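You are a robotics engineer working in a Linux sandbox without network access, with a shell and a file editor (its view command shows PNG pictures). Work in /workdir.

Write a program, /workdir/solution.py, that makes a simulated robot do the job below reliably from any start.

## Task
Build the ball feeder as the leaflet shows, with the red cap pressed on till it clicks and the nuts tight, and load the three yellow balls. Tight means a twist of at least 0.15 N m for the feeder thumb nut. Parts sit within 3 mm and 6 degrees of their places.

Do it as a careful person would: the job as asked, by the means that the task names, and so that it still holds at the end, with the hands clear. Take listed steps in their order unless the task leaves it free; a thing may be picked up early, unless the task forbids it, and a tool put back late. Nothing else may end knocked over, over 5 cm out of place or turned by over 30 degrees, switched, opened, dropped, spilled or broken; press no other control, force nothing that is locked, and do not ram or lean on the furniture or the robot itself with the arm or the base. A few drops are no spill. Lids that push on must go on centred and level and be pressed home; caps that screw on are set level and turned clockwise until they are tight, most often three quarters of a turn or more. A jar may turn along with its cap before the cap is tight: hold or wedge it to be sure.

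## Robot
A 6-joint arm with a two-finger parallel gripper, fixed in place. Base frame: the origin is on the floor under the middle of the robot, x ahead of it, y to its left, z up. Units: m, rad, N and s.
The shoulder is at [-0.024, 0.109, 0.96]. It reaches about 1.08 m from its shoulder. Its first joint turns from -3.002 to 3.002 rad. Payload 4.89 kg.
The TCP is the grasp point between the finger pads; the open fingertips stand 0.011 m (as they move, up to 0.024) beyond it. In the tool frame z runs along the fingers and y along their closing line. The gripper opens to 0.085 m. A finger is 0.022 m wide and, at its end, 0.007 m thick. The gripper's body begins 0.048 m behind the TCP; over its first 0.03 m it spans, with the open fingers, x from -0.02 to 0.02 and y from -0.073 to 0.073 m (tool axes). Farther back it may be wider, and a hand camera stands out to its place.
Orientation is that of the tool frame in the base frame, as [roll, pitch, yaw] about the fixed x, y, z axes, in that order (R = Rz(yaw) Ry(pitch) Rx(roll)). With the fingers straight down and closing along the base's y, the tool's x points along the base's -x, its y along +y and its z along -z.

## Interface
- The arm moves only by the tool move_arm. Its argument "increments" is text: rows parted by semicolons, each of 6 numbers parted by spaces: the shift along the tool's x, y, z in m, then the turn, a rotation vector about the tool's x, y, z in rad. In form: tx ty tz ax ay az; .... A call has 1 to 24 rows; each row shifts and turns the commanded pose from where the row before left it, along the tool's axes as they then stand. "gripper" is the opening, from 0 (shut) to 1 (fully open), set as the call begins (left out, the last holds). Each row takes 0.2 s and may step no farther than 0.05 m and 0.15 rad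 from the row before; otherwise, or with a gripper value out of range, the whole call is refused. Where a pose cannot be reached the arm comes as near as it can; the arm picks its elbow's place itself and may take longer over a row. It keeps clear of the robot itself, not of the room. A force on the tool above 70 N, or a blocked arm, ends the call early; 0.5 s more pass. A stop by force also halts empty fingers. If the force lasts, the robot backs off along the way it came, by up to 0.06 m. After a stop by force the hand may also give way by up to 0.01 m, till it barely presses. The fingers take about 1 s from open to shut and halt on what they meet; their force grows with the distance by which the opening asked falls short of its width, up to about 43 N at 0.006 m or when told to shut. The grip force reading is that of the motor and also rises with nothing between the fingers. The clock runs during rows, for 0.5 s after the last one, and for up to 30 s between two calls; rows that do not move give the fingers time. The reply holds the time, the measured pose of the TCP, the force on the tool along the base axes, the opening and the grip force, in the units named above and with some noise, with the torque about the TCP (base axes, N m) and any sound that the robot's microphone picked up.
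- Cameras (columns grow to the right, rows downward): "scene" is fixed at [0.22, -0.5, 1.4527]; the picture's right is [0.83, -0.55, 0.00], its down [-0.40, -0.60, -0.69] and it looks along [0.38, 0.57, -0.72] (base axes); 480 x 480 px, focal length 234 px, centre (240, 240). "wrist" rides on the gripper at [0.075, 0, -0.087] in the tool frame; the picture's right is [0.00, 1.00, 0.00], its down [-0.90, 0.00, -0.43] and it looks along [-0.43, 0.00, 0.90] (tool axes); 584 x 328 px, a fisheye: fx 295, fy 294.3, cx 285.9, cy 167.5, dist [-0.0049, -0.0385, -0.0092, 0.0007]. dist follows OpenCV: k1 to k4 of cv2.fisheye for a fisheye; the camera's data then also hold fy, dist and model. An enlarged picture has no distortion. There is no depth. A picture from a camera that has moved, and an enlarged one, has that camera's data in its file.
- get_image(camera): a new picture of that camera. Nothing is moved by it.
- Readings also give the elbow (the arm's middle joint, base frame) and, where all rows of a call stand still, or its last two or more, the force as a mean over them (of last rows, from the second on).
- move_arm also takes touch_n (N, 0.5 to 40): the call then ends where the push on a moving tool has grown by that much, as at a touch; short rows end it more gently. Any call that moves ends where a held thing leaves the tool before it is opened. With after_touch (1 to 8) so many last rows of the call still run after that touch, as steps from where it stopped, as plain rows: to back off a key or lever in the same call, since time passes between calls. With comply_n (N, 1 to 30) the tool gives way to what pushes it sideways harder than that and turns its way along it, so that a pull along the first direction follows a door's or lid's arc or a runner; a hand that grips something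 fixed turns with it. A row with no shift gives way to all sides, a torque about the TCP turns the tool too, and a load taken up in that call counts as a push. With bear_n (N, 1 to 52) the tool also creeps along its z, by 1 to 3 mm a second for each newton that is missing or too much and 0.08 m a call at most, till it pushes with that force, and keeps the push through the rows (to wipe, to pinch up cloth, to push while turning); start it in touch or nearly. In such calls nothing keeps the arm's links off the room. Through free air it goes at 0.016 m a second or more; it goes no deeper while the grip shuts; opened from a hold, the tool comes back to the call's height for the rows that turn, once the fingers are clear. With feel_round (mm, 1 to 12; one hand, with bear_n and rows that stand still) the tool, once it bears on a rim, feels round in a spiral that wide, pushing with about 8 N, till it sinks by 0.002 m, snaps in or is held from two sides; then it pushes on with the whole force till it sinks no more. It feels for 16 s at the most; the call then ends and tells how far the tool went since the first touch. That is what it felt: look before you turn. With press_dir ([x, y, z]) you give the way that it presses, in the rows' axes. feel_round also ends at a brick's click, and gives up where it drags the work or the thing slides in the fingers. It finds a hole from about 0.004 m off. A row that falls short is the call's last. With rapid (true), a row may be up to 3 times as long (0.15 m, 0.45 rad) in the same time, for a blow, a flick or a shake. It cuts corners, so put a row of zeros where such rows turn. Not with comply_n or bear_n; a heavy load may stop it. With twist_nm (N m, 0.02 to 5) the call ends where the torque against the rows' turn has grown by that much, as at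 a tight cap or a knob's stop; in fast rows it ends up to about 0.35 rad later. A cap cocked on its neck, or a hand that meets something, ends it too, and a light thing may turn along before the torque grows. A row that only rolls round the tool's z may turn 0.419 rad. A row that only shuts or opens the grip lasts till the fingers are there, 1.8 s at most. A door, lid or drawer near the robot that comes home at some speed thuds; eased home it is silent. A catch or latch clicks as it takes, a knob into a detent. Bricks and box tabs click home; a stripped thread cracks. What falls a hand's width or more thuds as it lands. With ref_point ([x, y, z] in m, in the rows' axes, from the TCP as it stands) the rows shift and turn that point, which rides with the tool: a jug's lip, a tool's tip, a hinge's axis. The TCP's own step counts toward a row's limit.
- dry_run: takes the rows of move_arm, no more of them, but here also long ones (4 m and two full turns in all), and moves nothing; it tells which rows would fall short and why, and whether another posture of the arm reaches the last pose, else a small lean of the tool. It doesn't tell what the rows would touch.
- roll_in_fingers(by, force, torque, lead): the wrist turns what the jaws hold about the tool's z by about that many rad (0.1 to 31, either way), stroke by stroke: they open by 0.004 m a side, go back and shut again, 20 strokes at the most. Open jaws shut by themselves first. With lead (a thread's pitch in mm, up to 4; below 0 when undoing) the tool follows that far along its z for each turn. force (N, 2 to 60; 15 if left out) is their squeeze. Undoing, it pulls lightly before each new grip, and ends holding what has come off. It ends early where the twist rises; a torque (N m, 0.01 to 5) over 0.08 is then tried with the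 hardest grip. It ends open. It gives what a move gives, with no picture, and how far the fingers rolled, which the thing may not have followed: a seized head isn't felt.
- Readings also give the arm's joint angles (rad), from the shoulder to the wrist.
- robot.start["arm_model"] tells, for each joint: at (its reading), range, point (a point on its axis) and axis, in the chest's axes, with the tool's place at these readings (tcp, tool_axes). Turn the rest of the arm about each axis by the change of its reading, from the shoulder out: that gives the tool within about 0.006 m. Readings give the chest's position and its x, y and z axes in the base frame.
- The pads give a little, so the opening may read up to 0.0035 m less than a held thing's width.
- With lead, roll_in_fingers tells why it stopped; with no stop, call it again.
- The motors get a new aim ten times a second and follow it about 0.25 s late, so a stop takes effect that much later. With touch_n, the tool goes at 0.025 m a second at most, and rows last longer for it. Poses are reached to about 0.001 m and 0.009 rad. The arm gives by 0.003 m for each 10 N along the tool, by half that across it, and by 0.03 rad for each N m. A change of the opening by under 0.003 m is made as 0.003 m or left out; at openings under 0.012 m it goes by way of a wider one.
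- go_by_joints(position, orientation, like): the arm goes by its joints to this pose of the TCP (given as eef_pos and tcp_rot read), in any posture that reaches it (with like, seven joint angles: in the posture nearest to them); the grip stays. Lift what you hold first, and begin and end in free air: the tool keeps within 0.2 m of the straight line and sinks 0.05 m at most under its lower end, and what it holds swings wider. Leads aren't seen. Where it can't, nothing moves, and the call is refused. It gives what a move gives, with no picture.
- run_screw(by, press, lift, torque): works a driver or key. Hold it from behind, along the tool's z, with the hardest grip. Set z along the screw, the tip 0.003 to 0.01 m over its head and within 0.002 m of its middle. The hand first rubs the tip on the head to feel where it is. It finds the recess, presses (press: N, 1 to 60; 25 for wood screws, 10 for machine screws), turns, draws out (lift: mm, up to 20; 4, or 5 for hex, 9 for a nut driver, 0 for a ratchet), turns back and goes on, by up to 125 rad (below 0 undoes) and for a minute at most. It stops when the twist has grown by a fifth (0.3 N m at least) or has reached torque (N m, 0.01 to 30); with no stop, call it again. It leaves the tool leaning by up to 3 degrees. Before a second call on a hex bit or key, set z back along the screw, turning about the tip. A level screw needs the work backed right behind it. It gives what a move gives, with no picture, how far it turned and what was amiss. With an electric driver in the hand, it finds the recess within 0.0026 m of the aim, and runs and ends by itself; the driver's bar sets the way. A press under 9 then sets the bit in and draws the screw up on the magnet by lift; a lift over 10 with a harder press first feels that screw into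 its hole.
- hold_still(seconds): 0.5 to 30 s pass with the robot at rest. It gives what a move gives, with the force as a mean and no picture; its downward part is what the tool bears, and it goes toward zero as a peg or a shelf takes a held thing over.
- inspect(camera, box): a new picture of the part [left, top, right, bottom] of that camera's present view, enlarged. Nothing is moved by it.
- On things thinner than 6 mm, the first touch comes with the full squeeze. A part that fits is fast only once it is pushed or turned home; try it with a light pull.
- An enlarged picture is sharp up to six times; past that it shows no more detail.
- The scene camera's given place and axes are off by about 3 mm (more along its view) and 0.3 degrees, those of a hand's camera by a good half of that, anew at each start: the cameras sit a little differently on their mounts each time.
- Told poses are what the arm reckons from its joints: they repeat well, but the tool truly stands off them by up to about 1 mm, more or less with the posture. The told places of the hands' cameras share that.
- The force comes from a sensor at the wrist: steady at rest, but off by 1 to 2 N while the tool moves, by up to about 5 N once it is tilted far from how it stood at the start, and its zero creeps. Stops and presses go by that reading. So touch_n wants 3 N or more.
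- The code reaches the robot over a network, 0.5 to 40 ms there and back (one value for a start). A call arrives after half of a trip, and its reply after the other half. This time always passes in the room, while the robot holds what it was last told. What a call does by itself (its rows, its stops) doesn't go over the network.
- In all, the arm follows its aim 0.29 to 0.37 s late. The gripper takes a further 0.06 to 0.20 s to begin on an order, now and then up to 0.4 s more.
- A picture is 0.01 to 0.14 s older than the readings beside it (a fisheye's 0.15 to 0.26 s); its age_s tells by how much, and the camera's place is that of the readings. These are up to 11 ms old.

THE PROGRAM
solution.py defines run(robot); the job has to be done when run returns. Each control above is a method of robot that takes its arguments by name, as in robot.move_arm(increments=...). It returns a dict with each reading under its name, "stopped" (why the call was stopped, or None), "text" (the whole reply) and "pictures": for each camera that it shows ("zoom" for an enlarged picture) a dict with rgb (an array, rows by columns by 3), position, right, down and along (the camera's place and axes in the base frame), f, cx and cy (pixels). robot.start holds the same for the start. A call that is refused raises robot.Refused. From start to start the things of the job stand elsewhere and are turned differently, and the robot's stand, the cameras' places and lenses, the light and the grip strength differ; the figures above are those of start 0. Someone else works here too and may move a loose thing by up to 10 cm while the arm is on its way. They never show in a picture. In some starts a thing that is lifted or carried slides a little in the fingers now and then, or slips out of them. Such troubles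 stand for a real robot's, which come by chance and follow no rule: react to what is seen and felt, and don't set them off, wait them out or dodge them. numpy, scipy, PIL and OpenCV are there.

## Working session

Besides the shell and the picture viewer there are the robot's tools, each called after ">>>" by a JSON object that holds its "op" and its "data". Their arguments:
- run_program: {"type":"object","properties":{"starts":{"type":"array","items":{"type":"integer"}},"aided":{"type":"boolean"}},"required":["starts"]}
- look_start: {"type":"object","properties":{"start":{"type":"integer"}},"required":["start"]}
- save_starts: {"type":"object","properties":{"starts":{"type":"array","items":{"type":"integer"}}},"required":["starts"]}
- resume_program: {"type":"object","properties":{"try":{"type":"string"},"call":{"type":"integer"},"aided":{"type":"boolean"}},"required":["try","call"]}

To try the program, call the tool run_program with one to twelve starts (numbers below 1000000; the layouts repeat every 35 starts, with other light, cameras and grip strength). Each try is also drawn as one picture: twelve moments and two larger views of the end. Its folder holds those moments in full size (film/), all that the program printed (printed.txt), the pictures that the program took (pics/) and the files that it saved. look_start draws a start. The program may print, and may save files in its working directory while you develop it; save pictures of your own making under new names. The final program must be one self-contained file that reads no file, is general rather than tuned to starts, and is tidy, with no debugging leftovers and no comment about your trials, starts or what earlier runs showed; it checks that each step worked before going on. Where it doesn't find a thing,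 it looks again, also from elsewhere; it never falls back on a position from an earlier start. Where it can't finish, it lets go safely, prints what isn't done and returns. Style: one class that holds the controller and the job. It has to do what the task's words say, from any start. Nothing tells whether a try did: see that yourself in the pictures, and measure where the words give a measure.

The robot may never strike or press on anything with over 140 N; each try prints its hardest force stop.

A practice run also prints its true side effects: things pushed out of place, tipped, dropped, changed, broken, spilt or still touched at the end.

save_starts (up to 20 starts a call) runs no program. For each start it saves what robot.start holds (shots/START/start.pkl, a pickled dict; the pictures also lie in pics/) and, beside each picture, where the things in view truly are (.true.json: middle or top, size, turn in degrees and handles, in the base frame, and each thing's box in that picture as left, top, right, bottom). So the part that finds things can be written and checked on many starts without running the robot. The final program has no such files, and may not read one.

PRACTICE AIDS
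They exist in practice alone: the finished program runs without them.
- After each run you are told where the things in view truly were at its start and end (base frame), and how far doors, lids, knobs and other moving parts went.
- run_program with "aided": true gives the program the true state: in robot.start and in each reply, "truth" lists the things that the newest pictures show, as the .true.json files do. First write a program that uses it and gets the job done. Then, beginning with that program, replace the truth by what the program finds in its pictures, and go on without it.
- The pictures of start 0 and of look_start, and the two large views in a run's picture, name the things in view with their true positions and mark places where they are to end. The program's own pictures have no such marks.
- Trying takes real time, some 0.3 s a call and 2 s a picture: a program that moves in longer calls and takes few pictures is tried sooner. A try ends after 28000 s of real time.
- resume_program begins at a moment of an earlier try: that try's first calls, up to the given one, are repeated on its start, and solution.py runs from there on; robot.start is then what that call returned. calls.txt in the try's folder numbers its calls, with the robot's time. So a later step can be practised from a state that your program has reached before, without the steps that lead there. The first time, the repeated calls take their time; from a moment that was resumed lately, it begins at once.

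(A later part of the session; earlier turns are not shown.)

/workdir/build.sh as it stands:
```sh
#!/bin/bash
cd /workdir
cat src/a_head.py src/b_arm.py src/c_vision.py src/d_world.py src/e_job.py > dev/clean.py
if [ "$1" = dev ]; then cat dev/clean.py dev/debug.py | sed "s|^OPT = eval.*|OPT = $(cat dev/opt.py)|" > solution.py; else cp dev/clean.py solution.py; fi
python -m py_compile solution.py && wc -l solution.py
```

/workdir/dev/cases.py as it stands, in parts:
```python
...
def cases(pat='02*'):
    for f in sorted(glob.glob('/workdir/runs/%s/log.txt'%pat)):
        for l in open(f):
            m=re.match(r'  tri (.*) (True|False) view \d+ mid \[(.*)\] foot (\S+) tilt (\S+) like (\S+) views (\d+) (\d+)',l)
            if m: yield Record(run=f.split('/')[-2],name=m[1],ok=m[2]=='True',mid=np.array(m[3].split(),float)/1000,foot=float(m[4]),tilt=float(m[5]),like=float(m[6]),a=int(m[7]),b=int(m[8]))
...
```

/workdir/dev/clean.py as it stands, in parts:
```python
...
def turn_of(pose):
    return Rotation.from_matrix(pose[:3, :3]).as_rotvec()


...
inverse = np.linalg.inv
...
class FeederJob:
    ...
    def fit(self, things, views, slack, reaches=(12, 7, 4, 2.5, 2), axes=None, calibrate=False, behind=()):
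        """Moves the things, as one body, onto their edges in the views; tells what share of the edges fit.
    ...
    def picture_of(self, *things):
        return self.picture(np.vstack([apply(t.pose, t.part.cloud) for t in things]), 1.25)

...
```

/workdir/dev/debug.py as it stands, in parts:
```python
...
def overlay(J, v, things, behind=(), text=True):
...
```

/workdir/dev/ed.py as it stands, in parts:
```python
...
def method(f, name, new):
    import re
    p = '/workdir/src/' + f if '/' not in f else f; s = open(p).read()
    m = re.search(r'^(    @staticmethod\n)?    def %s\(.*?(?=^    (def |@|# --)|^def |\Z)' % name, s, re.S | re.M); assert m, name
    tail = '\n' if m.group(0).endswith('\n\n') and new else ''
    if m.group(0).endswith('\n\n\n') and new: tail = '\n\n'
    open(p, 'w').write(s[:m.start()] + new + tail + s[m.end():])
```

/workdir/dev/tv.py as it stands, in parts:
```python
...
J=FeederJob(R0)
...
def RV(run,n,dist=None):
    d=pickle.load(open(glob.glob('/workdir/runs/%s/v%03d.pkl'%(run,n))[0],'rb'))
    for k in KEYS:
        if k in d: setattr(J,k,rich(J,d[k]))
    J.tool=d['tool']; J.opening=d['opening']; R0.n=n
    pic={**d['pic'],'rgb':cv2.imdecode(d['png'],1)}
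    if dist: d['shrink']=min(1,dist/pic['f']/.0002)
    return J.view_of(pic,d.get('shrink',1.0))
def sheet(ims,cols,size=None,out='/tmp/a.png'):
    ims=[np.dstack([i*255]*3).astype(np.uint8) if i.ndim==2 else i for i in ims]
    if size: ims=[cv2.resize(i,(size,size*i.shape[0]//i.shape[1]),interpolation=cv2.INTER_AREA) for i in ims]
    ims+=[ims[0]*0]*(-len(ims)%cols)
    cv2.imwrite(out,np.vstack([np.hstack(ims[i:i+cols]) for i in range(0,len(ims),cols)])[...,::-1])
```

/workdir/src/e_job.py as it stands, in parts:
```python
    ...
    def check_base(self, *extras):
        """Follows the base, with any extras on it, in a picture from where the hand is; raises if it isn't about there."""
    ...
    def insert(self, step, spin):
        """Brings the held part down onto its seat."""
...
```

View /tmp/a.png

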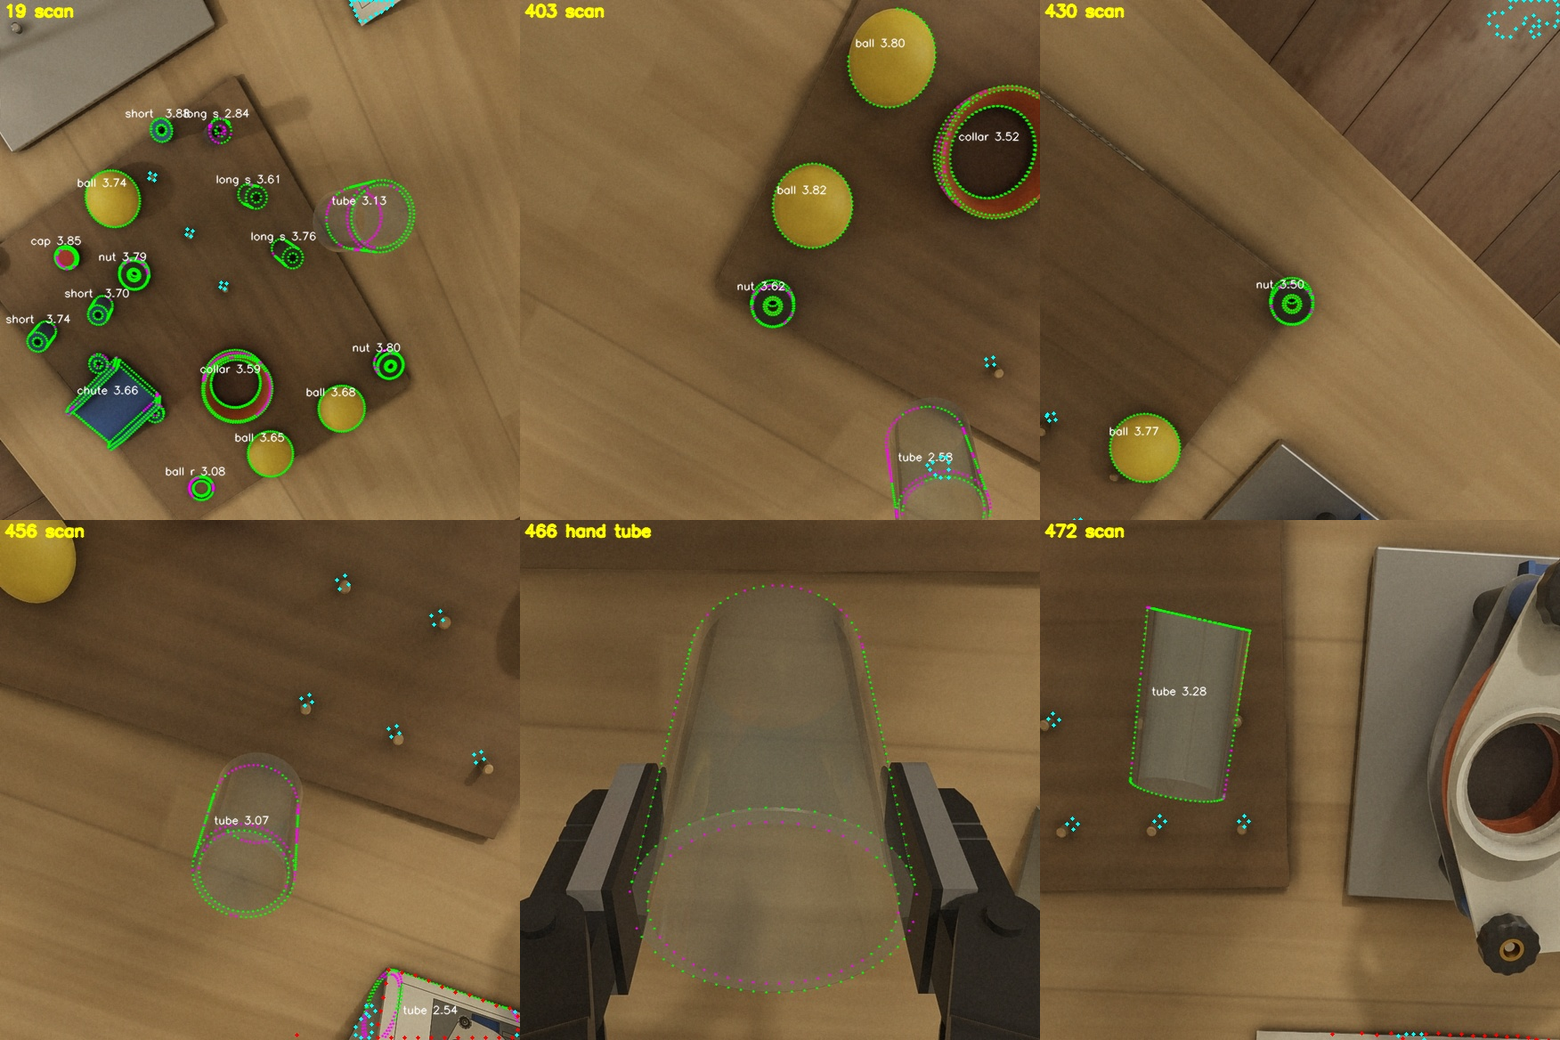

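```bash
cd /workdir && n=$(grep -n "base is no longer" runs/031_start157/log.txt | head -1 | cut -d: -f1); sed -n $((n-14)),$((n+40))p runs/031_start157/log.txt | cut -c1-200; grep -h "fit check_base" runs/031_*/log.txt | awk '{print $7}' | sort | uniq -c | head -8
```

```text
   #167 t326 move {'gripper': 0.4} n=9 p=[649.2 360.  857.7] F=[0.1, 0.6, -0.5] M=[-0.07, 0.02, 0.0] w=33.6 g=0  
   #168 t329 move {'touch_n': 5} n=13 p=[649.4 360.2 807.9] F=[-0.1, 0.2, -0.5] M=[-0.05, -0.01, -0.03] w=33.6 g=0  
  fit confirm lower deck view 169 share 0.88 like 2.38 moved [-0.24  0.26 -0.01] [-0.    0.   -0.05] 
   #170 t330 move  n=1 p=[647.9 358.2 805.8] F=[0.3, 0.4, 0.0] M=[-0.09, 0.05, 0.0] w=33.6 g=0  
  align 1 calls, miss [-0.19  0.07  0.08] [-0.43 -4.23  7.23]
   #171 t333 move {'touch_n': 4} n=9 p=[647.4 357.9 779.3] F=[-0.2, 0.0, -0.4] M=[-0.01, -0.06, -0.02] w=33.6 g=0  
   #172 t334 move {'gripper': 0.0} n=2 p=[647.4 357.9 779.4] F=[-0.3, 0.1, 0.8] M=[-0.03, 0.01, -0.01] w=23.2 g=41  
   #173 t336 move  n=5 p=[648.1 358.4 804.2] F=[0.3, -0.2, -1.3] M=[0.04, 0.04, -0.03] w=23.2 g=41  
   #174 t337 move  n=4 p=[647.6 358.1 830.6] F=[0.4, 0.0, -1.8] M=[0.01, 0.06, -0.04] w=23.2 g=40  
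  inhand lower deck view 175 like 2.31 moved [0.05 0.67 0.7 ] [ 0.03 -0.03  0.2 ] True 0.1s
   #176 t339 move  n=4 p=[647.3 358.4 921.9] F=[0.3, -0.2, -1.5] M=[0.04, 0.04, -0.04] w=23.2 g=41  
   #177 t343 move  n=15 p=[783.4 154.2 921.8] F=[0.0, 0.3, -0.9] M=[-0.03, 0.01, -0.03] w=23.2 g=41  
  inhand lower deck view 178 like 2.23 moved [-1.07 -0.74  0.42] [ 0.05 -0.15 -0.01] True 0.8s
  fit check_base base view 179 share 0.44  moved [-1.51  0.28 -0.  ] [-0.   -0.    1.15] 
MISHAP the base is no longer where it was
   #180 t345 move  n=3 p=[783.4 154.2 921.9] F=[0.4, 0.3, -1.2] M=[-0.04, 0.07, -0.03] w=23.2 g=41  
   #181 t346 move  n=1 p=[783.3 154.2 936.7] F=[0.3, 0.1, -1.5] M=[-0.02, 0.04, -0.04] w=23.2 g=41  
   #182 t350 move  n=17 p=[646.1 357.6 830.3] F=[0.2, 0.2, -0.7] M=[-0.01, 0.01, -0.01] w=22.4 g=41  
  inhand lower deck view 183 like 2.17 moved [ 0.21  0.74 -0.04] [-0.07  0.03  6.68] True 0.1s
   #184 t352 move {'touch_n': 4} n=5 p=[647.1 357.1 810.4] F=[0.2, 0.1, -0.4] M=[-0.02, 0.01, -0.01] w=22.4 g=41  
  align 0 calls, miss [-0.03 -0.22  0.08] [-2.71 -1.69  4.9 ]
   #185 t356 move {'touch_n': 4} n=20 p=[646.6 357.1 779.8] F=[0.2, 0.3, -0.1] M=[-0.01, 0.0, 0.01] w=22.4 g=41 stopped in row 20: the force on the tool 
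   #186 t358 hold {'seconds': 1.0} n=1 p=[646.6 357.  779.8] F=[-0.3, 0.4, -0.2] M=[-0.05, -0.15, -0.01] w=22.4 g=41  
  lower left -0.7
   #187 t359 move {'gripper': 0.4} n=2 p=[646.6 357.1 779.8] F=[-0.2, 0.3, 0.0] M=[-0.03, -0.05, -0.01] w=34.4 g=0  
   #188 t362 move  n=12 p=[646.5 356.2 913.1] F=[0.6, 0.5, -0.9] M=[-0.05, 0.07, -0.01] w=34.4 g=0  
   #189 t363 move  n=1 p=[646.8 356.3 936.9] F=[0.0, 0.0, -0.6] M=[0.03, -0.01, -0.04] w=34.4 g=0  
   #190 t367 move {'gripper': 1.0} n=17 p=[ 730.8  131.4 1249.3] F=[-0.1, 0.7, -0.5] M=[-0.09, -0.02, -0.04] w=85.1 g=0  
   #192 t373 move {'gripper': 1.0} n=11 p=[ 780.   151.8 1045.2] F=[0.3, 0.3, 0.4] M=[-0.03, 0.01, -0.02] w=85.1 g=0  
  fit measure_base base view 193 share 0.87  moved [-0.27 -0.12 -0.8 ] [ 0.08 -0.03  0.06] 
   #194 t375 move {'gripper': 1.0} n=8 p=[ 734.1  269.8 1013. ] F=[1.5, 1.4, -0.4] M=[-0.18, 0.16, -0.14] w=85.1 g=0  
  fit measure_base base view 195 share 0.84  moved [-0.51  3.33 -0.25] [ 0.11 -0.05  0.09] mount [ 2.43 -1.4   1.11] [-0.32 -0.08  0.04]
   #196 t377 move  n=1 p=[ 733.8  269.7 1014.7] F=[1.7, 1.2, -0.7] M=[-0.18, 0.17, -0.14] w=85.1 g=0  
   #197 t382 move {'gripper': 1.0} n=22 p=[ 784.6  155.2 1043.7] F=[0.2, 0.0, -0.3] M=[0.0, 0.01, -0.02] w=85.1 g=0  
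  fit measure_base base view 198 share 0.82  moved [ 0.65 -3.08  0.59] [-0.05 -0.02 -0.14] mount [-0.36 -1.71  1.4 ] [-0.26 -0.14  0.14]
   #199 t384 move {'gripper': 1.0} n=8 p=[ 704.9   54.  1012.7] F=[-3.3, 0.1, -2.1] M=[0.1, -0.51, -0.23] w=85.1 g=0  
  fit measure_base base view 200 share 0.83  moved [-0.05  0.   -0.05] [-0.01  0.06  0.12] mount [-0.58 -1.61  1.29] [-0.25 -0.08  0.03]
   #201 t391 move {'gripper': 1.0} n=24 p=[ 760.1  126.6 1036.1] F=[-1.1, 0.1, -0.6] M=[-0.01, -0.16, -0.06] w=85.1 g=0  
   #202 t394 move {'gripper': 1.0} n=13 p=[ 782.2  156.9 1044.7] F=[0.4, 0.1, -0.6] M=[0.01, 0.02, -0.04] w=85.1 g=0  
  fit measure_base base view 203 share 0.83  moved [ 0.01 -0.12  0.05] [-0.06  0.01 -0.  ] mount [-0.61 -1.33  1.18] [-0.2  -0.08  0.02]
STEP 5 lower deck after call 203 wall 620
   #204 t396 move  n=1 p=[ 782.1  157.1 1047. ] F=[0.2, 0.4, -0.5] M=[-0.06, 0.0, -0.03] w=85.1 g=0  
   #205 t399 move {'gripper': 1.0} n=12 p=[ 648.5  369.5 1062.3] F=[0.3, -0.2, -0.7] M=[0.07, 0.04, -0.02] w=85.1 g=0  
  scan 206 2.3s lower deck 3.70
   #207 t404 move {'gripper': 1.0} n=9 p=[726.6 326.2 910.7] F=[2.1, -0.7, 1.6] M=[0.07, 0.13, -0.01] w=85.1 g=0  
  tri lower deck True view 208 mid [647.38 358.48 757.61] foot 8.5 tilt 0.0 like 2.74 views 206 208 1.2s
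  takes lower deck {} 238 1.1s
  plan lower deck 0.1s cost 0.37 width 24 play 10 firm 1.00 low 15.0 take [  0.    -0.   -89.03] put [ 0.01 -0.01  5.9 ] to tilt 0
   #209 t407 move  n=1 p=[726.8 326.1 932.7] F=[3.2, -0.9, 1.3] M=[0.09, 0.33, -0.06] w=85.1 g=0  
   #210 t409 move {'gripper': 0.4} n=7 p=[647.  358.3 854.5] F=[0.2, 0.2, -0.2] M=[-0.03, 0.01, -0.03] w=34.0 g=0  
   #211 t412 move {'touch_n': 5} n=13 p=[647.  358.8 805.2] F=[0.4, 0.3, -0.2] M=[-0.02, 0.05, -0.03] w=34.0 g=0  
  fit confirm lower deck view 212 share 0.86 like 2.38 moved [ 0.09  0.18 -0.01] [-0.    0.   -0.04] 
  align 0 calls, miss [ 0.48 -0.18  0.56] [-2.07 -0.37  6.07]
   #213 t415 move {'touch_n': 4} n=9 p=[647.1 358.8 779.4] F=[0.1, -0.1, -0.6] M=[-0.01, 0.02, -0.02] w=34.0 g=0  
   #214 t417 move {'gripper': 0.0} n=2 p=[647.7 358.  779.3] F=[-1.2, -0.9, 3.7] M=[-0.07, 0.27, -0.01] w=23.9 g=40  
      1 0.44
      1 0.68
      1 0.70
      2 0.72
      6 0.73
      3 0.74
      4 0.75
     11 0.76
```

```bash
cd /workdir && cat > /tmp/t2.py <<'E'
exec(open('/workdir/dev/cases.py').read())
cfg={'old':([0.002,0.002,0.0002,1e-4,1e-4,0.02],(12,7,4,2.5,2)),'new':([0.005,0.005,0.0002,1e-4,1e-4,0.04],(20,12,7,4,2.5,2)),'new2':([0.01,0.01,0.0002,1e-4,1e-4,0.05],(24,16,11,7,4,2.5,2))}
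v=RV('031_start157',179); ims=[]
for k,cf in cfg.items():
    g=[Record(part=t.part,pose=t.pose) for t in J.built]
    s=J.fit(g,[v],*cf); print(k,s,(g[0].pose-J.built[0].pose)[:3,3]*1000,np.degrees(turn_of(g[0].pose@inverse(J.built[0].pose))))
    ims.append(overlay(J,v,g,g,False))
sheet(ims,3,520)
E
python3 /tmp/t2.py
```

```text
old 0.8600000143051147 [-0.36 -0.5   0.02] [-0.   -0.    0.25]
new 0.8556700944900513 [-0.33 -0.48  0.01] [-0.   -0.    0.27]
new2 0.44025561213493347 [-1.51  0.28 -0.  ] [-0.   -0.    1.15]
```

View /tmp/a.png

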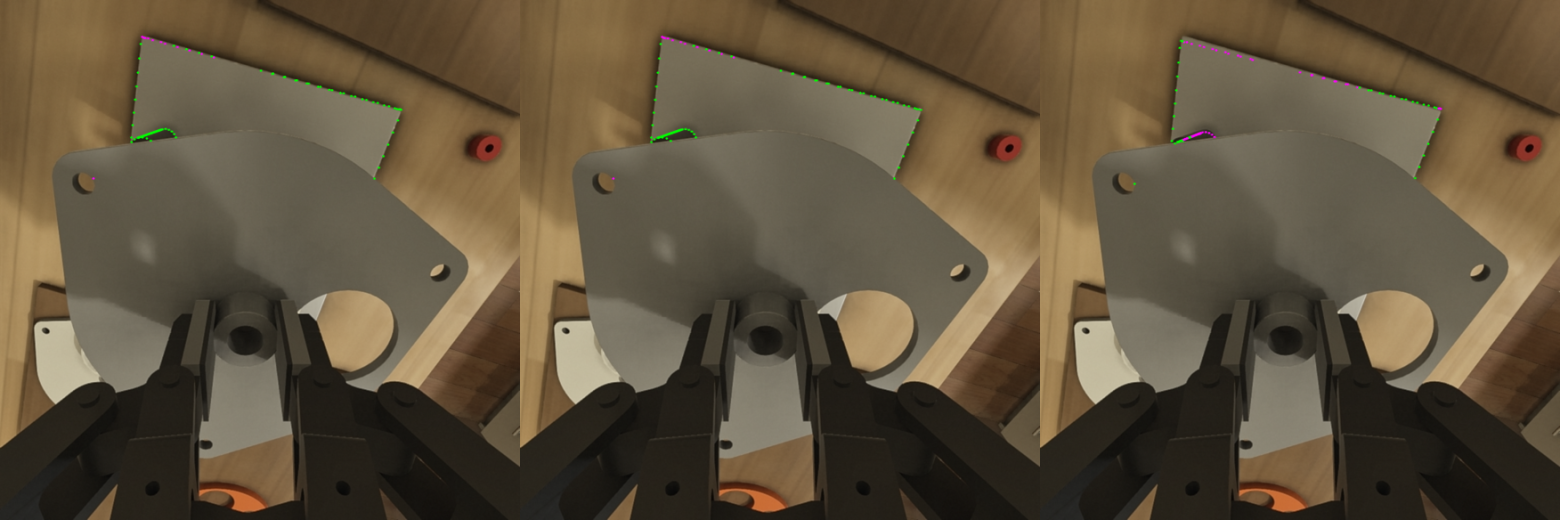

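```bash
cd /workdir && python3 - <<'E'
import sys; sys.path.insert(0,'dev')
from ed import *
method('e_job.py','check_base','''    def check_base(self, *extras):
        """Follows the base, with any extras on it, in a picture from where the hand is; raises if it isn't about there."""
        view, best = self.picture_of(*self.built), Record(share=0.4, group=None)
        for slack, twist, reaches in ((0.002, 0.02, (12, 7, 4, 2.5, 2)), (0.01, 0.05, (24, 16, 11, 7, 4, 2.5, 2))):
            group = [Record(part=t.part, pose=t.pose) for t in (*self.built, *extras)]
            share = self.fit(group, [view], [slack, slack, 0.0002, 1e-4, 1e-4, twist], reaches)
            if share > best.share + 0.05:
                best = Record(share=share, group=group)
        if not best.group:
            self.base_lost = True
            raise RuntimeError('the base is no longer where it was')
        self.built = best.group[:len(self.built)]
''')
E
./build.sh dev; grep -n "moves\|spot\|plan \|STEP\|tri " runs/031_start157/log.txt | sed -n 28,75p | cut -c1-170
```

```text
1832 solution.py
319:  tri cap True view 269 mid [635.91  52.47 746.61] foot 0.2 tilt 180.0 like 2.93 views 267 269 0.8s
321:  plan cap 0.1s cost 3.97 width 17 play 10 firm 0.53 low 1.5 take [-21.72 -27.44 -38.36] put [-9.04 33.76 15.  ] to tilt 110
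347:  tri cap True view 292 mid [630.26 325.35 756.67] foot 8.2 tilt 90.0 like 2.87 views 290 292 0.8s
356:  spot [611.46 229.44 740.11]
360:  tri cap True view 303 mid [629.94 325.58 756.78] foot 8.2 tilt 90.0 like 2.83 views 301 303 0.9s
362:  plan cap 0.1s cost 0.37 width 17 play 10 firm 0.95 low 9.5 take [ 0.   -0.   15.13] put [-0.  0. 75.] to tilt 90
389:  tri cap True view 327 mid [611.28 230.18 748.61] foot 0.2 tilt 90.0 like 2.71 views 325 327 0.8s
394:  spot [651.3  371.   740.11]
398:  tri cap True view 334 mid [611.21 230.   748.77] foot 0.2 tilt 90.0 like 2.55 views 332 334 0.9s
400:  plan cap 0.1s cost 3.55 width 17 play 10 firm 0.79 low 1.5 take [ 33.24 -10.97  71.73] put [-24.71  24.71  45.  ] to tilt 20
428:  tri cap True view 359 mid [653.98 373.04 754.61] foot 8.2 tilt 0.0 like 3.08 views 357 359 0.9s
430:  plan cap 0.3s cost 1.35 width 17 play 10 firm 1.00 low 10.0 take [ 0.   -0.   19.42] put [ 0.   -0.01  5.78] to tilt 0
459:STEP 8 short spacer after call 384 wall 1096
464:  tri short spacer True view 389 mid [779.83 -49.06 769.11] foot 8.2 tilt 0.0 like 2.92 views 387 389 0.6s
466:  plan short spacer 0.3s cost 0.86 width 15 play 10 firm 1.00 low 33.0 take [ 0.25  8.   -1.77] put [-0.82  7.94  5.9 ] to tilt 0
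499:STEP 9 short spacer after call 418 wall 1214
504:  tri short spacer True view 423 mid [ 685.91 -205.05  769.11] foot 8.2 tilt 0.0 like 2.91 views 421 423 0.7s
506:  plan short spacer 0.4s cost 0.84 width 15 play 10 firm 1.00 low 33.0 take [-0.   -0.   -2.03] put [ 0.   -0.01  5.84] to tilt 0
532:STEP 10 short spacer after call 445 wall 1295
537:  tri short spacer True view 450 mid [624.99 -26.26 768.91] foot 8.0 tilt 0.4 like 2.83 views 448 450 0.7s
539:  plan short spacer 0.3s cost 0.89 width 15 play 10 firm 1.00 low 32.7 take [-0.81 -8.33 -3.72] put [ 6.22 -5.06 50.93] to tilt 0
565:STEP 11 top deck after call 472 wall 1390
570:  tri top deck True view 477 mid [847.8  353.23 756.61] foot 8.5 tilt 0.0 like 2.77 views 475 477 2.5s
572:  plan top deck 0.0s cost 1.10 width 56 play 10 firm 1.00 low 15.0 take [ -0.     0.   -29.88] put [  0.    -0.01 -24.09] to tilt 0
597:STEP 12 nut after call 498 wall 1458
602:  tri nut True view 503 mid [725.85 -48.94 756.11] foot 8.2 tilt 0.0 like 2.87 views 501 503 1.6s
604:  plan nut 0.1s cost 0.34 width 24 play 10 firm 1.00 low 12.0 take [-0.   -0.   -7.18] put [ 0.   -0.01 -9.21] to tilt 0
633:STEP 13 nut after call 528 wall 1921
638:  tri nut True view 533 mid [ 729.04 -112.    756.11] foot 8.2 tilt 0.0 like 2.86 views 531 533 1.5s
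640:  plan nut 0.1s cost 0.44 width 24 play 10 firm 1.00 low 12.0 take [ -0.     0.   -71.91] put [ 0.   -0.01  6.02] to tilt 0
670:STEP 14 nut after call 559 wall 2346
675:  tri nut True view 564 mid [ 856.92 -234.13  756.11] foot 8.2 tilt 0.0 like 2.78 views 562 564 1.5s
677:  plan nut 0.1s cost 0.43 width 24 play 10 firm 1.00 low 12.0 take [ 0.   -0.   35.76] put [ 0.   -0.01 35.97] to tilt 0
707:STEP 15 tube after call 590 wall 2828
712:  tri tube True view 595 mid [894.89 -57.62 784.54] foot 0.6 tilt 11.9 like 2.40 views 593 595 1.1s
714:  plan tube 0.1s cost 0.15 width 48 play 10 firm 1.00 low 56.6 take [ 0.01  3.91 -0.17] put [ 0.79 -7.97  5.64] to tilt 0
738:STEP 16 collar after call 615 wall 2905
743:  tri collar True view 620 mid [ 743.16 -171.25  761.11] foot 8.2 tilt 0.0 like 2.81 views 618 620 2.7s
745:  plan collar 0.3s cost 0.37 width 59 play 10 firm 1.00 low 18.0 take [ 0.    0.   56.67] put [ 0.   -0.01  5.98] to tilt 0
770:STEP 17 ball after call 641 wall 2971
775:  tri ball True view 646 mid [ 734.15 -239.59  768.11] foot 8.2 tilt 0.0 like 2.97 views 644 646 0.3s
777:  plan ball 0.4s cost 0.64 width 40 play 10 firm 1.00 low 23.0 take [  0.  -0. -30.] put [  0.    -0.01 -69.02] to tilt 0
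801:STEP 18 ball after call 666 wall 3029
806:  tri ball True view 671 mid [ 632.09 -177.15  768.11] foot 8.2 tilt 0.0 like 2.97 views 669 671 0.3s
808:  plan ball 0.4s cost 0.63 width 40 play 10 firm 1.00 low 23.0 take [  0.  -0. -30.] put [  0.    -0.01 -68.98] to tilt 0
834:STEP 19 ball after call 692 wall 3089
839:  tri ball True view 697 mid [ 871.55 -172.56  768.11] foot 8.2 tilt 0.0 like 2.93 views 695 697 0.2s
841:  plan ball 0.3s cost 0.64 width 40 play 10 firm 1.00 low 23.0 take [  0.  -0. -30.] put [  0.    -0.01 -68.97] to tilt 0
```

```bash
cd /workdir; timeout 500 python3 dev/mock.py 2>&1 | tail -2
```

```text
  File "<string>", line 1658, in fit_part
RuntimeError: the ball is not to be seen on its seat
```

>>> {"op": "run_program", "data": {"starts": [155,160,161,163,165,166,167,168]}}

```text
start 155: the program ran to its end; ended at 1500 s after 579 calls; force stops 0; side effects: none; picture: runs/032_start155/film.png
truly, at the start (base frame, m): feeder base middle [0.738, 0.204, 0.809], turned -94.0 degrees; gear motor middle [0.799, 0.579, 0.801], turned 49.0 degrees; ball chute middle [0.569, -0.05, 0.764], turned -110.0 degrees; lower deck middle [0.609, 0.411, 0.757], turned -89.0 degrees; pocket disc middle [0.618, 0.604, 0.757], turned 125.0 degrees; top deck middle [0.789, 0.414, 0.756], turned -89.0 degrees; long spacer middle [0.786, 0.05, 0.779], turned -90.0 degrees; short spacer middle [0.67, -0.041, 0.769], turned -27.0 degrees; feeder ball middle [0.601, -0.134, 0.768], turned 11.0 degrees; long spacer middle [0.786, 0.0, 0.779], turned -90.0 degrees; short spacer middle [0.731, -0.024, 0.769], turned -99.0 degrees; feeder ball middle [0.63, -0.198, 0.768], turned -116.0 degrees; long spacer middle [0.786, -0.05,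 0.779], turned -90.0 degrees; short spacer middle [0.637, -0.048, 0.769], turned 99.0 degrees; feeder ball middle [0.758, -0.19, 0.768], turned -90.0 degrees; feeder tube middle [0.783, -0.118, 0.788], turned -90.0 degrees
truly, at the end (base frame, m): feeder base middle [0.737, 0.203, 0.809], turned -94.0 degrees; ball chute middle [0.684, 0.207, 0.768], turned -94.0 degrees; lower deck middle [0.738, 0.211, 0.823], turned -94.0 degrees; pocket disc middle [0.738, 0.203, 0.842], turned 86.0 degrees; top deck middle [0.738, 0.211, 0.869], turned -94.0 degrees; feeder ball middle [0.734, 0.163, 0.879], turned -165.0 degrees; feeder ball middle [0.736, 0.163, 0.919], turned -122.0 degrees; feeder tube middle [0.735, 0.163, 0.906], turned -83.0 degrees; loading collar middle [0.736, 0.163, 0.949], turned 59.0 degrees; feeder thumb nut middle [0.799, 0.162, 0.874], turned -61.0 degrees; feeder thumb nut middle [0.742, 0.277, 0.874], turned 101.0 degrees; feeder thumb nut middle [0.671, 0.17, 0.874], turned -52.0 degrees; shaft cap middle [0.738, 0.203, 0.858], turned -21.0 degrees; ball feeder leaflet middle [1.01, 0.121, 0.873], turned -90.0 degrees; feeder parts board middle [0.698, -0.07, 0.75], turned -90.0 degrees
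The feeder is built and loaded.

start 160: the program ran to its end; ended at 1532 s after 607 calls; force stops 0; side effects: none; picture: runs/032_start160/film.png
truly, at the start (base frame, m): feeder base middle [0.819, 0.152, 0.809], turned -92.0 degrees; gear motor middle [0.831, 0.499, 0.801], turned 81.0 degrees; ball chute middle [0.689, -0.115, 0.764], turned 2.0 degrees; lower deck middle [0.714, 0.371, 0.757], turned -88.0 degrees; pocket disc middle [0.687, 0.531, 0.757], turned 176.0 degrees; top deck middle [0.894, 0.378, 0.756], turned -88.0 degrees; long spacer middle [0.904, 0.003, 0.779], turned -92.0 degrees; feeder ball middle [0.66, -0.215, 0.76], turned -126.0 degrees; long spacer middle [0.902, -0.047, 0.779], turned -92.0 degrees; short spacer middle [0.769, -0.076, 0.769], turned -91.0 degrees; feeder ball middle [0.794, -0.233, 0.768], turned -92.0 degrees; long spacer middle [0.901, -0.097, 0.779], turned -92.0 degrees; feeder ball middle [0.868, -0.236, 0.768], turned -92.0 degrees; feeder tube middle [0.924, -0.163, 0.788], turned 78.0 degrees; loading collar middle [0.84, -0.159, 0.761], turned -124.0 degrees; feeder thumb nut middle [0.743, -0.187, 0.756], turned 102.0 degrees
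truly, at the end (base frame, m): feeder base middle [0.819, 0.152, 0.809], turned -92.0 degrees; ball chute middle [0.766, 0.154, 0.768], turned -92.0 degrees; lower deck middle [0.82, 0.161, 0.823], turned -92.0 degrees; pocket disc middle [0.819, 0.153, 0.842], turned 178.0 degrees; top deck middle [0.82, 0.16, 0.869], turned -92.0 degrees; feeder ball middle [0.818, 0.113, 0.918], turned -155.0 degrees; long spacer middle [0.822, 0.226, 0.783], turned -42.0 degrees; feeder ball middle [0.82, 0.112, 0.879], turned -134.0 degrees; feeder tube middle [0.819, 0.112, 0.906], turned 94.0 degrees; loading collar middle [0.818, 0.112, 0.949], turned -47.0 degrees; feeder thumb nut middle [0.882, 0.113, 0.874], turned -76.0 degrees; feeder thumb nut middle [0.822, 0.226, 0.874], turned -28.0 degrees; feeder thumb nut middle [0.754, 0.118, 0.874], turned 97.0 degrees; shaft cap middle [0.819, 0.153, 0.858], turned 154.0 degrees; feeder parts board middle [0.812, -0.114, 0.75], turned -92.0 degrees; ball feeder leaflet middle [1.096, 0.24, 0.873], turned -93.0 degrees
Trying again: the fingers did not close on the ball.
The feeder is built and loaded.

start 161: the program ran to its end; ended at 1499 s after 579 calls; force stops 0; side effects: none; picture: runs/032_start161/film.png
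truly, at the start (base frame, m): feeder base middle [0.579, 0.194, 0.809], turned -90.0 degrees; gear motor middle [0.703, 0.602, 0.801], turned 32.0 degrees; ball chute middle [0.493, -0.052, 0.764], turned -91.0 degrees; lower deck middle [0.506, 0.397, 0.757], turned -8.0 degrees; pocket disc middle [0.528, 0.593, 0.757], turned -71.0 degrees; top deck middle [0.704, 0.415, 0.756], turned -91.0 degrees; long spacer middle [0.686, 0.05, 0.779], turned -90.0 degrees; short spacer middle [0.63, 0.05, 0.769], turned -90.0 degrees; feeder ball middle [0.561, -0.19, 0.768], turned -163.0 degrees; long spacer middle [0.686, 0.0, 0.779], turned -90.0 degrees; short spacer middle [0.477, 0.064, 0.769], turned -94.0 degrees; feeder ball middle [0.721, -0.203, 0.768], turned -16.0 degrees; long spacer middle [0.686, -0.05, 0.779], turned -90.0 degrees; short spacer middle [0.545, 0.002, 0.769], turned -89.0 degrees; feeder ball middle [0.658, -0.19, 0.768], turned -90.0 degrees; feeder tube middle [0.683, -0.118, 0.788], turned -90.0 degrees
truly, at the end (base frame, m): feeder base middle [0.579, 0.194, 0.809], turned -90.0 degrees; ball chute middle [0.526, 0.193, 0.768], turned -90.0 degrees; lower deck middle [0.579, 0.202, 0.823], turned -89.0 degrees; pocket disc middle [0.579, 0.194, 0.842], turned -90.0 degrees; top deck middle [0.579, 0.202, 0.869], turned -89.0 degrees; long spacer middle [0.578, 0.268, 0.783], turned -65.0 degrees; feeder ball middle [0.58, 0.155, 0.879], turned 145.0 degrees; short spacer middle [0.515, 0.157, 0.84], turned -96.0 degrees; feeder ball middle [0.579, 0.153, 0.919], turned -47.0 degrees; long spacer middle [0.515, 0.157, 0.783], turned -26.0 degrees; short spacer middle [0.578, 0.268, 0.84], turned 13.0 degrees; feeder tube middle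 [0.58, 0.154, 0.906], turned -75.0 degrees; loading collar middle [0.58, 0.155, 0.949], turned -113.0 degrees; feeder thumb nut middle [0.515, 0.157, 0.874], turned -117.0 degrees; feeder thumb nut middle [0.643, 0.158, 0.874], turned -91.0 degrees; feeder thumb nut middle [0.578, 0.268, 0.874], turned 2.0 degrees
The feeder is built and loaded.

start 163: the program ran to its end; ended at 1470 s after 576 calls; force stops 0; side effects: none; picture: runs/032_start163/film.png
truly, at the start (base frame, m): feeder base middle [0.69, 0.208, 0.809], turned -92.0 degrees; gear motor middle [0.788, 0.585, 0.801], turned -78.0 degrees; ball chute middle [0.606, -0.037, 0.764], turned -90.0 degrees; lower deck middle [0.618, 0.41, 0.757], turned -90.0 degrees; pocket disc middle [0.62, 0.586, 0.757], turned -70.0 degrees; top deck middle [0.798, 0.41, 0.756], turned -90.0 degrees; long spacer middle [0.78, 0.062, 0.779], turned -90.0 degrees; short spacer middle [0.731, 0.071, 0.769], turned -158.0 degrees; feeder ball middle [0.609, -0.114, 0.768], turned 8.0 degrees; long spacer middle [0.781, 0.012, 0.779], turned -90.0 degrees; short spacer middle [0.725, 0.012, 0.769], turned -90.0 degrees; feeder ball middle [0.68, -0.179, 0.768], turned -90.0 degrees; long spacer middle [0.781, -0.038, 0.779], turned -90.0 degrees; short spacer middle [0.725, -0.038, 0.769], turned -90.0 degrees; feeder ball middle [0.786, -0.188, 0.768], turned -89.0 degrees; feeder tube middle [0.809, -0.091, 0.788], turned -5.0 degrees
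truly, at the end (base frame, m): feeder base middle [0.69, 0.208, 0.809], turned -92.0 degrees; ball chute middle [0.637, 0.21, 0.768], turned -92.0 degrees; lower deck middle [0.69, 0.216, 0.823], turned -92.0 degrees; pocket disc middle [0.69, 0.208, 0.842], turned -92.0 degrees; top deck middle [0.69, 0.216, 0.869], turned -92.0 degrees; long spacer middle [0.692, 0.282, 0.783], turned -76.0 degrees; feeder ball middle [0.69, 0.168, 0.879], turned 4.0 degrees; feeder ball middle [0.688, 0.167, 0.919], turned -170.0 degrees; feeder tube middle [0.689, 0.168, 0.906], turned -8.0 degrees; loading collar middle [0.689, 0.168, 0.949], turned -40.0 degrees; feeder thumb nut middle [0.624, 0.173, 0.874], turned 178.0 degrees; feeder thumb nut middle [0.692, 0.282, 0.874], turned -21.0 degrees; feeder thumb nut middle [0.752, 0.169, 0.874], turned 63.0 degrees; shaft cap middle [0.69, 0.208, 0.858], turned -17.0 degrees; feeder parts board middle [0.693, -0.059, 0.75], turned -90.0 degrees; ball feeder leaflet middle [1.021, 0.233, 0.873], turned -82.0 degrees
The feeder is built and loaded.

start 165: the program ran to its end; ended at 1522 s after 585 calls; force stops 0; side effects: none; picture: runs/032_start165/film.png
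truly, at the start (base frame, m): feeder base middle [0.702, 0.204, 0.809], turned -95.0 degrees; gear motor middle [0.738, 0.585, 0.801], turned -78.0 degrees; ball chute middle [0.536, -0.066, 0.764], turned -52.0 degrees; lower deck middle [0.568, 0.41, 0.757], turned -90.0 degrees; pocket disc middle [0.635, 0.569, 0.757], turned -177.0 degrees; top deck middle [0.748, 0.41, 0.756], turned -90.0 degrees; long spacer middle [0.725, 0.046, 0.779], turned -85.0 degrees; short spacer middle [0.691, 0.027, 0.769], turned -131.0 degrees; feeder ball middle [0.565, -0.166, 0.768], turned 97.0 degrees; long spacer middle [0.73, -0.004, 0.779], turned -85.0 degrees; short spacer middle [0.662, -0.077, 0.769], turned -36.0 degrees; feeder ball middle [0.644, -0.202, 0.768], turned -85.0 degrees; long spacer middle [0.734, -0.054, 0.779], turned -85.0 degrees; short spacer middle [0.698, -0.198, 0.769], turned -142.0 degrees; feeder ball middle [0.753, -0.188, 0.768], turned -84.0 degrees; feeder tube middle [0.737, -0.122, 0.788], turned -85.0 degrees
truly, at the end (base frame, m): feeder base middle [0.702, 0.204, 0.809], turned -95.0 degrees; gear motor middle [0.702, 0.204, 0.805], turned -95.0 degrees; ball chute middle [0.649, 0.208, 0.768], turned -95.0 degrees; lower deck middle [0.703, 0.212, 0.823], turned -95.0 degrees; pocket disc middle [0.702, 0.204, 0.842], turned 175.0 degrees; top deck middle [0.703, 0.212, 0.869], turned -95.0 degrees; long spacer middle [0.635, 0.173, 0.783], turned -72.0 degrees; feeder ball middle [0.7, 0.165, 0.879], turned -58.0 degrees; feeder ball middle [0.697, 0.163, 0.919], turned -122.0 degrees; feeder tube middle [0.698, 0.164, 0.906], turned -65.0 degrees; loading collar middle [0.698, 0.164, 0.949], turned -144.0 degrees;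 feeder thumb nut middle [0.763, 0.162, 0.874], turned -138.0 degrees; feeder thumb nut middle [0.635, 0.173, 0.874], turned 45.0 degrees; feeder thumb nut middle [0.708, 0.278, 0.874], turned -37.0 degrees; shaft cap middle [0.702, 0.204, 0.858], turned -24.0 degrees; ball feeder leaflet middle [0.978, 0.216, 0.873], turned -91.0 degrees
The feeder is built and loaded.

start 166: the program ran to its end; ended at 1719 s after 680 calls; force stops 0; side effects: none; picture: runs/032_start166/film.png
truly, at the start (base frame, m): feeder base middle [0.806, 0.151, 0.809], turned 91.0 degrees; gear motor middle [0.812, 0.517, 0.801], turned -36.0 degrees; ball chute middle [0.633, -0.13, 0.764], turned -81.0 degrees; lower deck middle [0.661, 0.367, 0.757], turned -88.0 degrees; pocket disc middle [0.658, 0.543, 0.757], turned -68.0 degrees; top deck middle [0.84, 0.372, 0.756], turned -88.0 degrees; long spacer middle [0.832, 0.004, 0.779], turned -88.0 degrees; short spacer middle [0.668, -0.053, 0.769], turned -96.0 degrees; feeder ball middle [0.636, -0.243, 0.768], turned -58.0 degrees; long spacer middle [0.834, -0.045, 0.779], turned -88.0 degrees; short spacer middle [0.788, 0.047, 0.756], turned -172.0 degrees; feeder ball middle [0.73, -0.245, 0.77], turned 32.0 degrees; long spacer middle [0.836, -0.095, 0.779], turned -88.0 degrees; short spacer middle [0.78, -0.098, 0.769], turned -88.0 degrees; feeder ball middle [0.845, -0.239, 0.768], turned 124.0 degrees; feeder tube middle [0.835, -0.163, 0.788], turned -88.0 degrees
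truly, at the end (base frame, m): feeder base middle [0.806, 0.151, 0.809], turned 90.0 degrees; lower deck middle [0.806, 0.143, 0.823], turned 90.0 degrees; pocket disc middle [0.806, 0.151, 0.842], turned -90.0 degrees; top deck middle [0.806, 0.143, 0.869], turned 90.0 degrees; long spacer middle [0.806, 0.077, 0.783], turned -78.0 degrees; feeder ball middle [0.807, 0.19, 0.879], turned -128.0 degrees; long spacer middle [0.742, 0.187, 0.783], turned -85.0 degrees; feeder ball middle [0.805, 0.192, 0.919], turned 110.0 degrees; feeder tube middle [0.806, 0.191, 0.906], turned -86.0 degrees; loading collar middle [0.805, 0.191, 0.949], turned -20.0 degrees; feeder thumb nut middle [0.741, 0.187, 0.874], turned 52.0 degrees; feeder thumb nut middle [0.806, 0.077, 0.874], turned 12.0 degrees; feeder thumb nut middle [0.87, 0.188, 0.874], turned 11.0 degrees; shaft cap middle [0.806, 0.151, 0.858], turned -158.0 degrees; ball feeder leaflet middle [1.052, 0.094, 0.873], turned -95.0 degrees; feeder parts board middle [0.749, -0.119, 0.75], turned -88.0 degrees
Trying again: the lower deck has turned in the fingers.
Trying again: the fingers did not close on the ball.
The feeder is built and loaded.

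start 167: the program ran to its end; ended at 1755 s after 715 calls; force stops 0; side effects: none; picture: runs/032_start167/film.png
truly, at the start (base frame, m): feeder base middle [0.646, 0.267, 0.809], turned 0.0 degrees; gear motor middle [0.788, 0.635, 0.801], turned -78.0 degrees; ball chute middle [0.608, -0.035, 0.764], turned 70.0 degrees; lower deck middle [0.618, 0.46, 0.757], turned -90.0 degrees; pocket disc middle [0.62, 0.636, 0.757], turned -70.0 degrees; top deck middle [0.798, 0.46, 0.756], turned -90.0 degrees; long spacer middle [0.786, 0.1, 0.779], turned -90.0 degrees; feeder ball middle [0.68, -0.149, 0.77], turned 155.0 degrees; long spacer middle [0.786, 0.05, 0.779], turned -90.0 degrees; short spacer middle [0.591, 0.055, 0.769], turned -138.0 degrees; feeder ball middle [0.815, -0.153, 0.768], turned -175.0 degrees; long spacer middle [0.786, 0.0, 0.779], turned -90.0 degrees; short spacer middle [0.742, 0.009, 0.769], turned 158.0 degrees; feeder ball middle [0.592, -0.151, 0.768], turned -140.0 degrees; feeder tube middle [0.807, -0.055, 0.788], turned 49.0 degrees; loading collar middle [0.693, -0.072, 0.761], turned -90.0 degrees
truly, at the end (base frame, m): feeder base middle [0.646, 0.267, 0.809], turned -1.0 degrees; ball chute middle [0.646, 0.214, 0.768], turned 0.0 degrees; lower deck middle [0.638, 0.267, 0.823], turned -1.0 degrees; pocket disc middle [0.646, 0.267, 0.842], turned -90.0 degrees; top deck middle [0.638, 0.267, 0.869], turned 0.0 degrees; long spacer middle [0.572, 0.268, 0.783], turned -83.0 degrees; feeder ball middle [0.685, 0.267, 0.919], turned -173.0 degrees; feeder ball middle [0.687, 0.267, 0.879], turned -138.0 degrees; feeder tube middle [0.686, 0.267, 0.906], turned 59.0 degrees; loading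 collar middle [0.685, 0.266, 0.949], turned -125.0 degrees; feeder thumb nut middle [0.572, 0.268, 0.874], turned -4.0 degrees; feeder thumb nut middle [0.684, 0.331, 0.874], turned 111.0 degrees; feeder thumb nut middle [0.683, 0.203, 0.874], turned -14.0 degrees; shaft cap middle [0.646, 0.267, 0.858], turned -53.0 degrees; ball feeder leaflet middle [1.034, 0.211, 0.873], turned -99.0 degrees; feeder plate board middle [0.708, 0.54, 0.744], turned -90.0 degrees
The feeder is built and loaded.

start 168: the program ran to its end; ended at 1634 s after 672 calls; force stops 0; side effects: none; picture: runs/032_start168/film.png
truly, at the start (base frame, m): feeder base middle [0.613, 0.204, 0.809], turned 177.0 degrees; gear motor middle [0.702, 0.555, 0.801], turned 112.0 degrees; ball chute middle [0.524, 0.004, 0.764], turned -39.0 degrees; lower deck middle [0.563, 0.411, 0.757], turned -93.0 degrees; pocket disc middle [0.575, 0.587, 0.757], turned -73.0 degrees; top deck middle [0.743, 0.401, 0.756], turned -93.0 degrees; long spacer middle [0.736, 0.05, 0.779], turned -90.0 degrees; short spacer middle [0.665, -0.037, 0.769], turned 124.0 degrees; feeder ball middle [0.536, -0.198, 0.768], turned -60.0 degrees; long spacer middle [0.736, 0.0, 0.779], turned -90.0 degrees; short spacer middle [0.695, 0.037, 0.769], turned 156.0 degrees; feeder ball middle [0.634, -0.19, 0.768], turned -90.0 degrees; long spacer middle [0.736, -0.05, 0.779], turned -90.0 degrees; short spacer middle [0.582, -0.137, 0.769], turned -25.0 degrees; feeder ball middle [0.732, -0.185, 0.768], turned -105.0 degrees; feeder tube middle [0.733, -0.118, 0.788], turned -90.0 degrees
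truly, at the end (base frame, m): feeder base middle [0.613, 0.204, 0.809], turned 177.0 degrees; lower deck middle [0.621, 0.204, 0.823], turned 177.0 degrees; pocket disc middle [0.613, 0.204, 0.842], turned -93.0 degrees; top deck middle [0.621, 0.204, 0.869], turned 177.0 degrees; feeder ball middle [0.573, 0.207, 0.918], turned -147.0 degrees; feeder tube middle [0.574, 0.206, 0.906], turned -124.0 degrees; loading collar middle [0.574, 0.206, 0.949], turned -140.0 degrees; feeder thumb nut middle [0.579, 0.27, 0.874], turned 123.0 degrees; feeder thumb nut middle [0.687, 0.2, 0.874], turned -38.0 degrees; feeder thumb nut middle [0.573, 0.142, 0.874], turned 44.0 degrees; shaft cap middle [0.613, 0.204, 0.858], turned -40.0 degrees; feeder plate board middle [0.657, 0.486, 0.744], turned -93.0 degrees; ball feeder leaflet middle [0.97, 0.258, 0.873], turned -94.0 degrees
The feeder is built and loaded.
```

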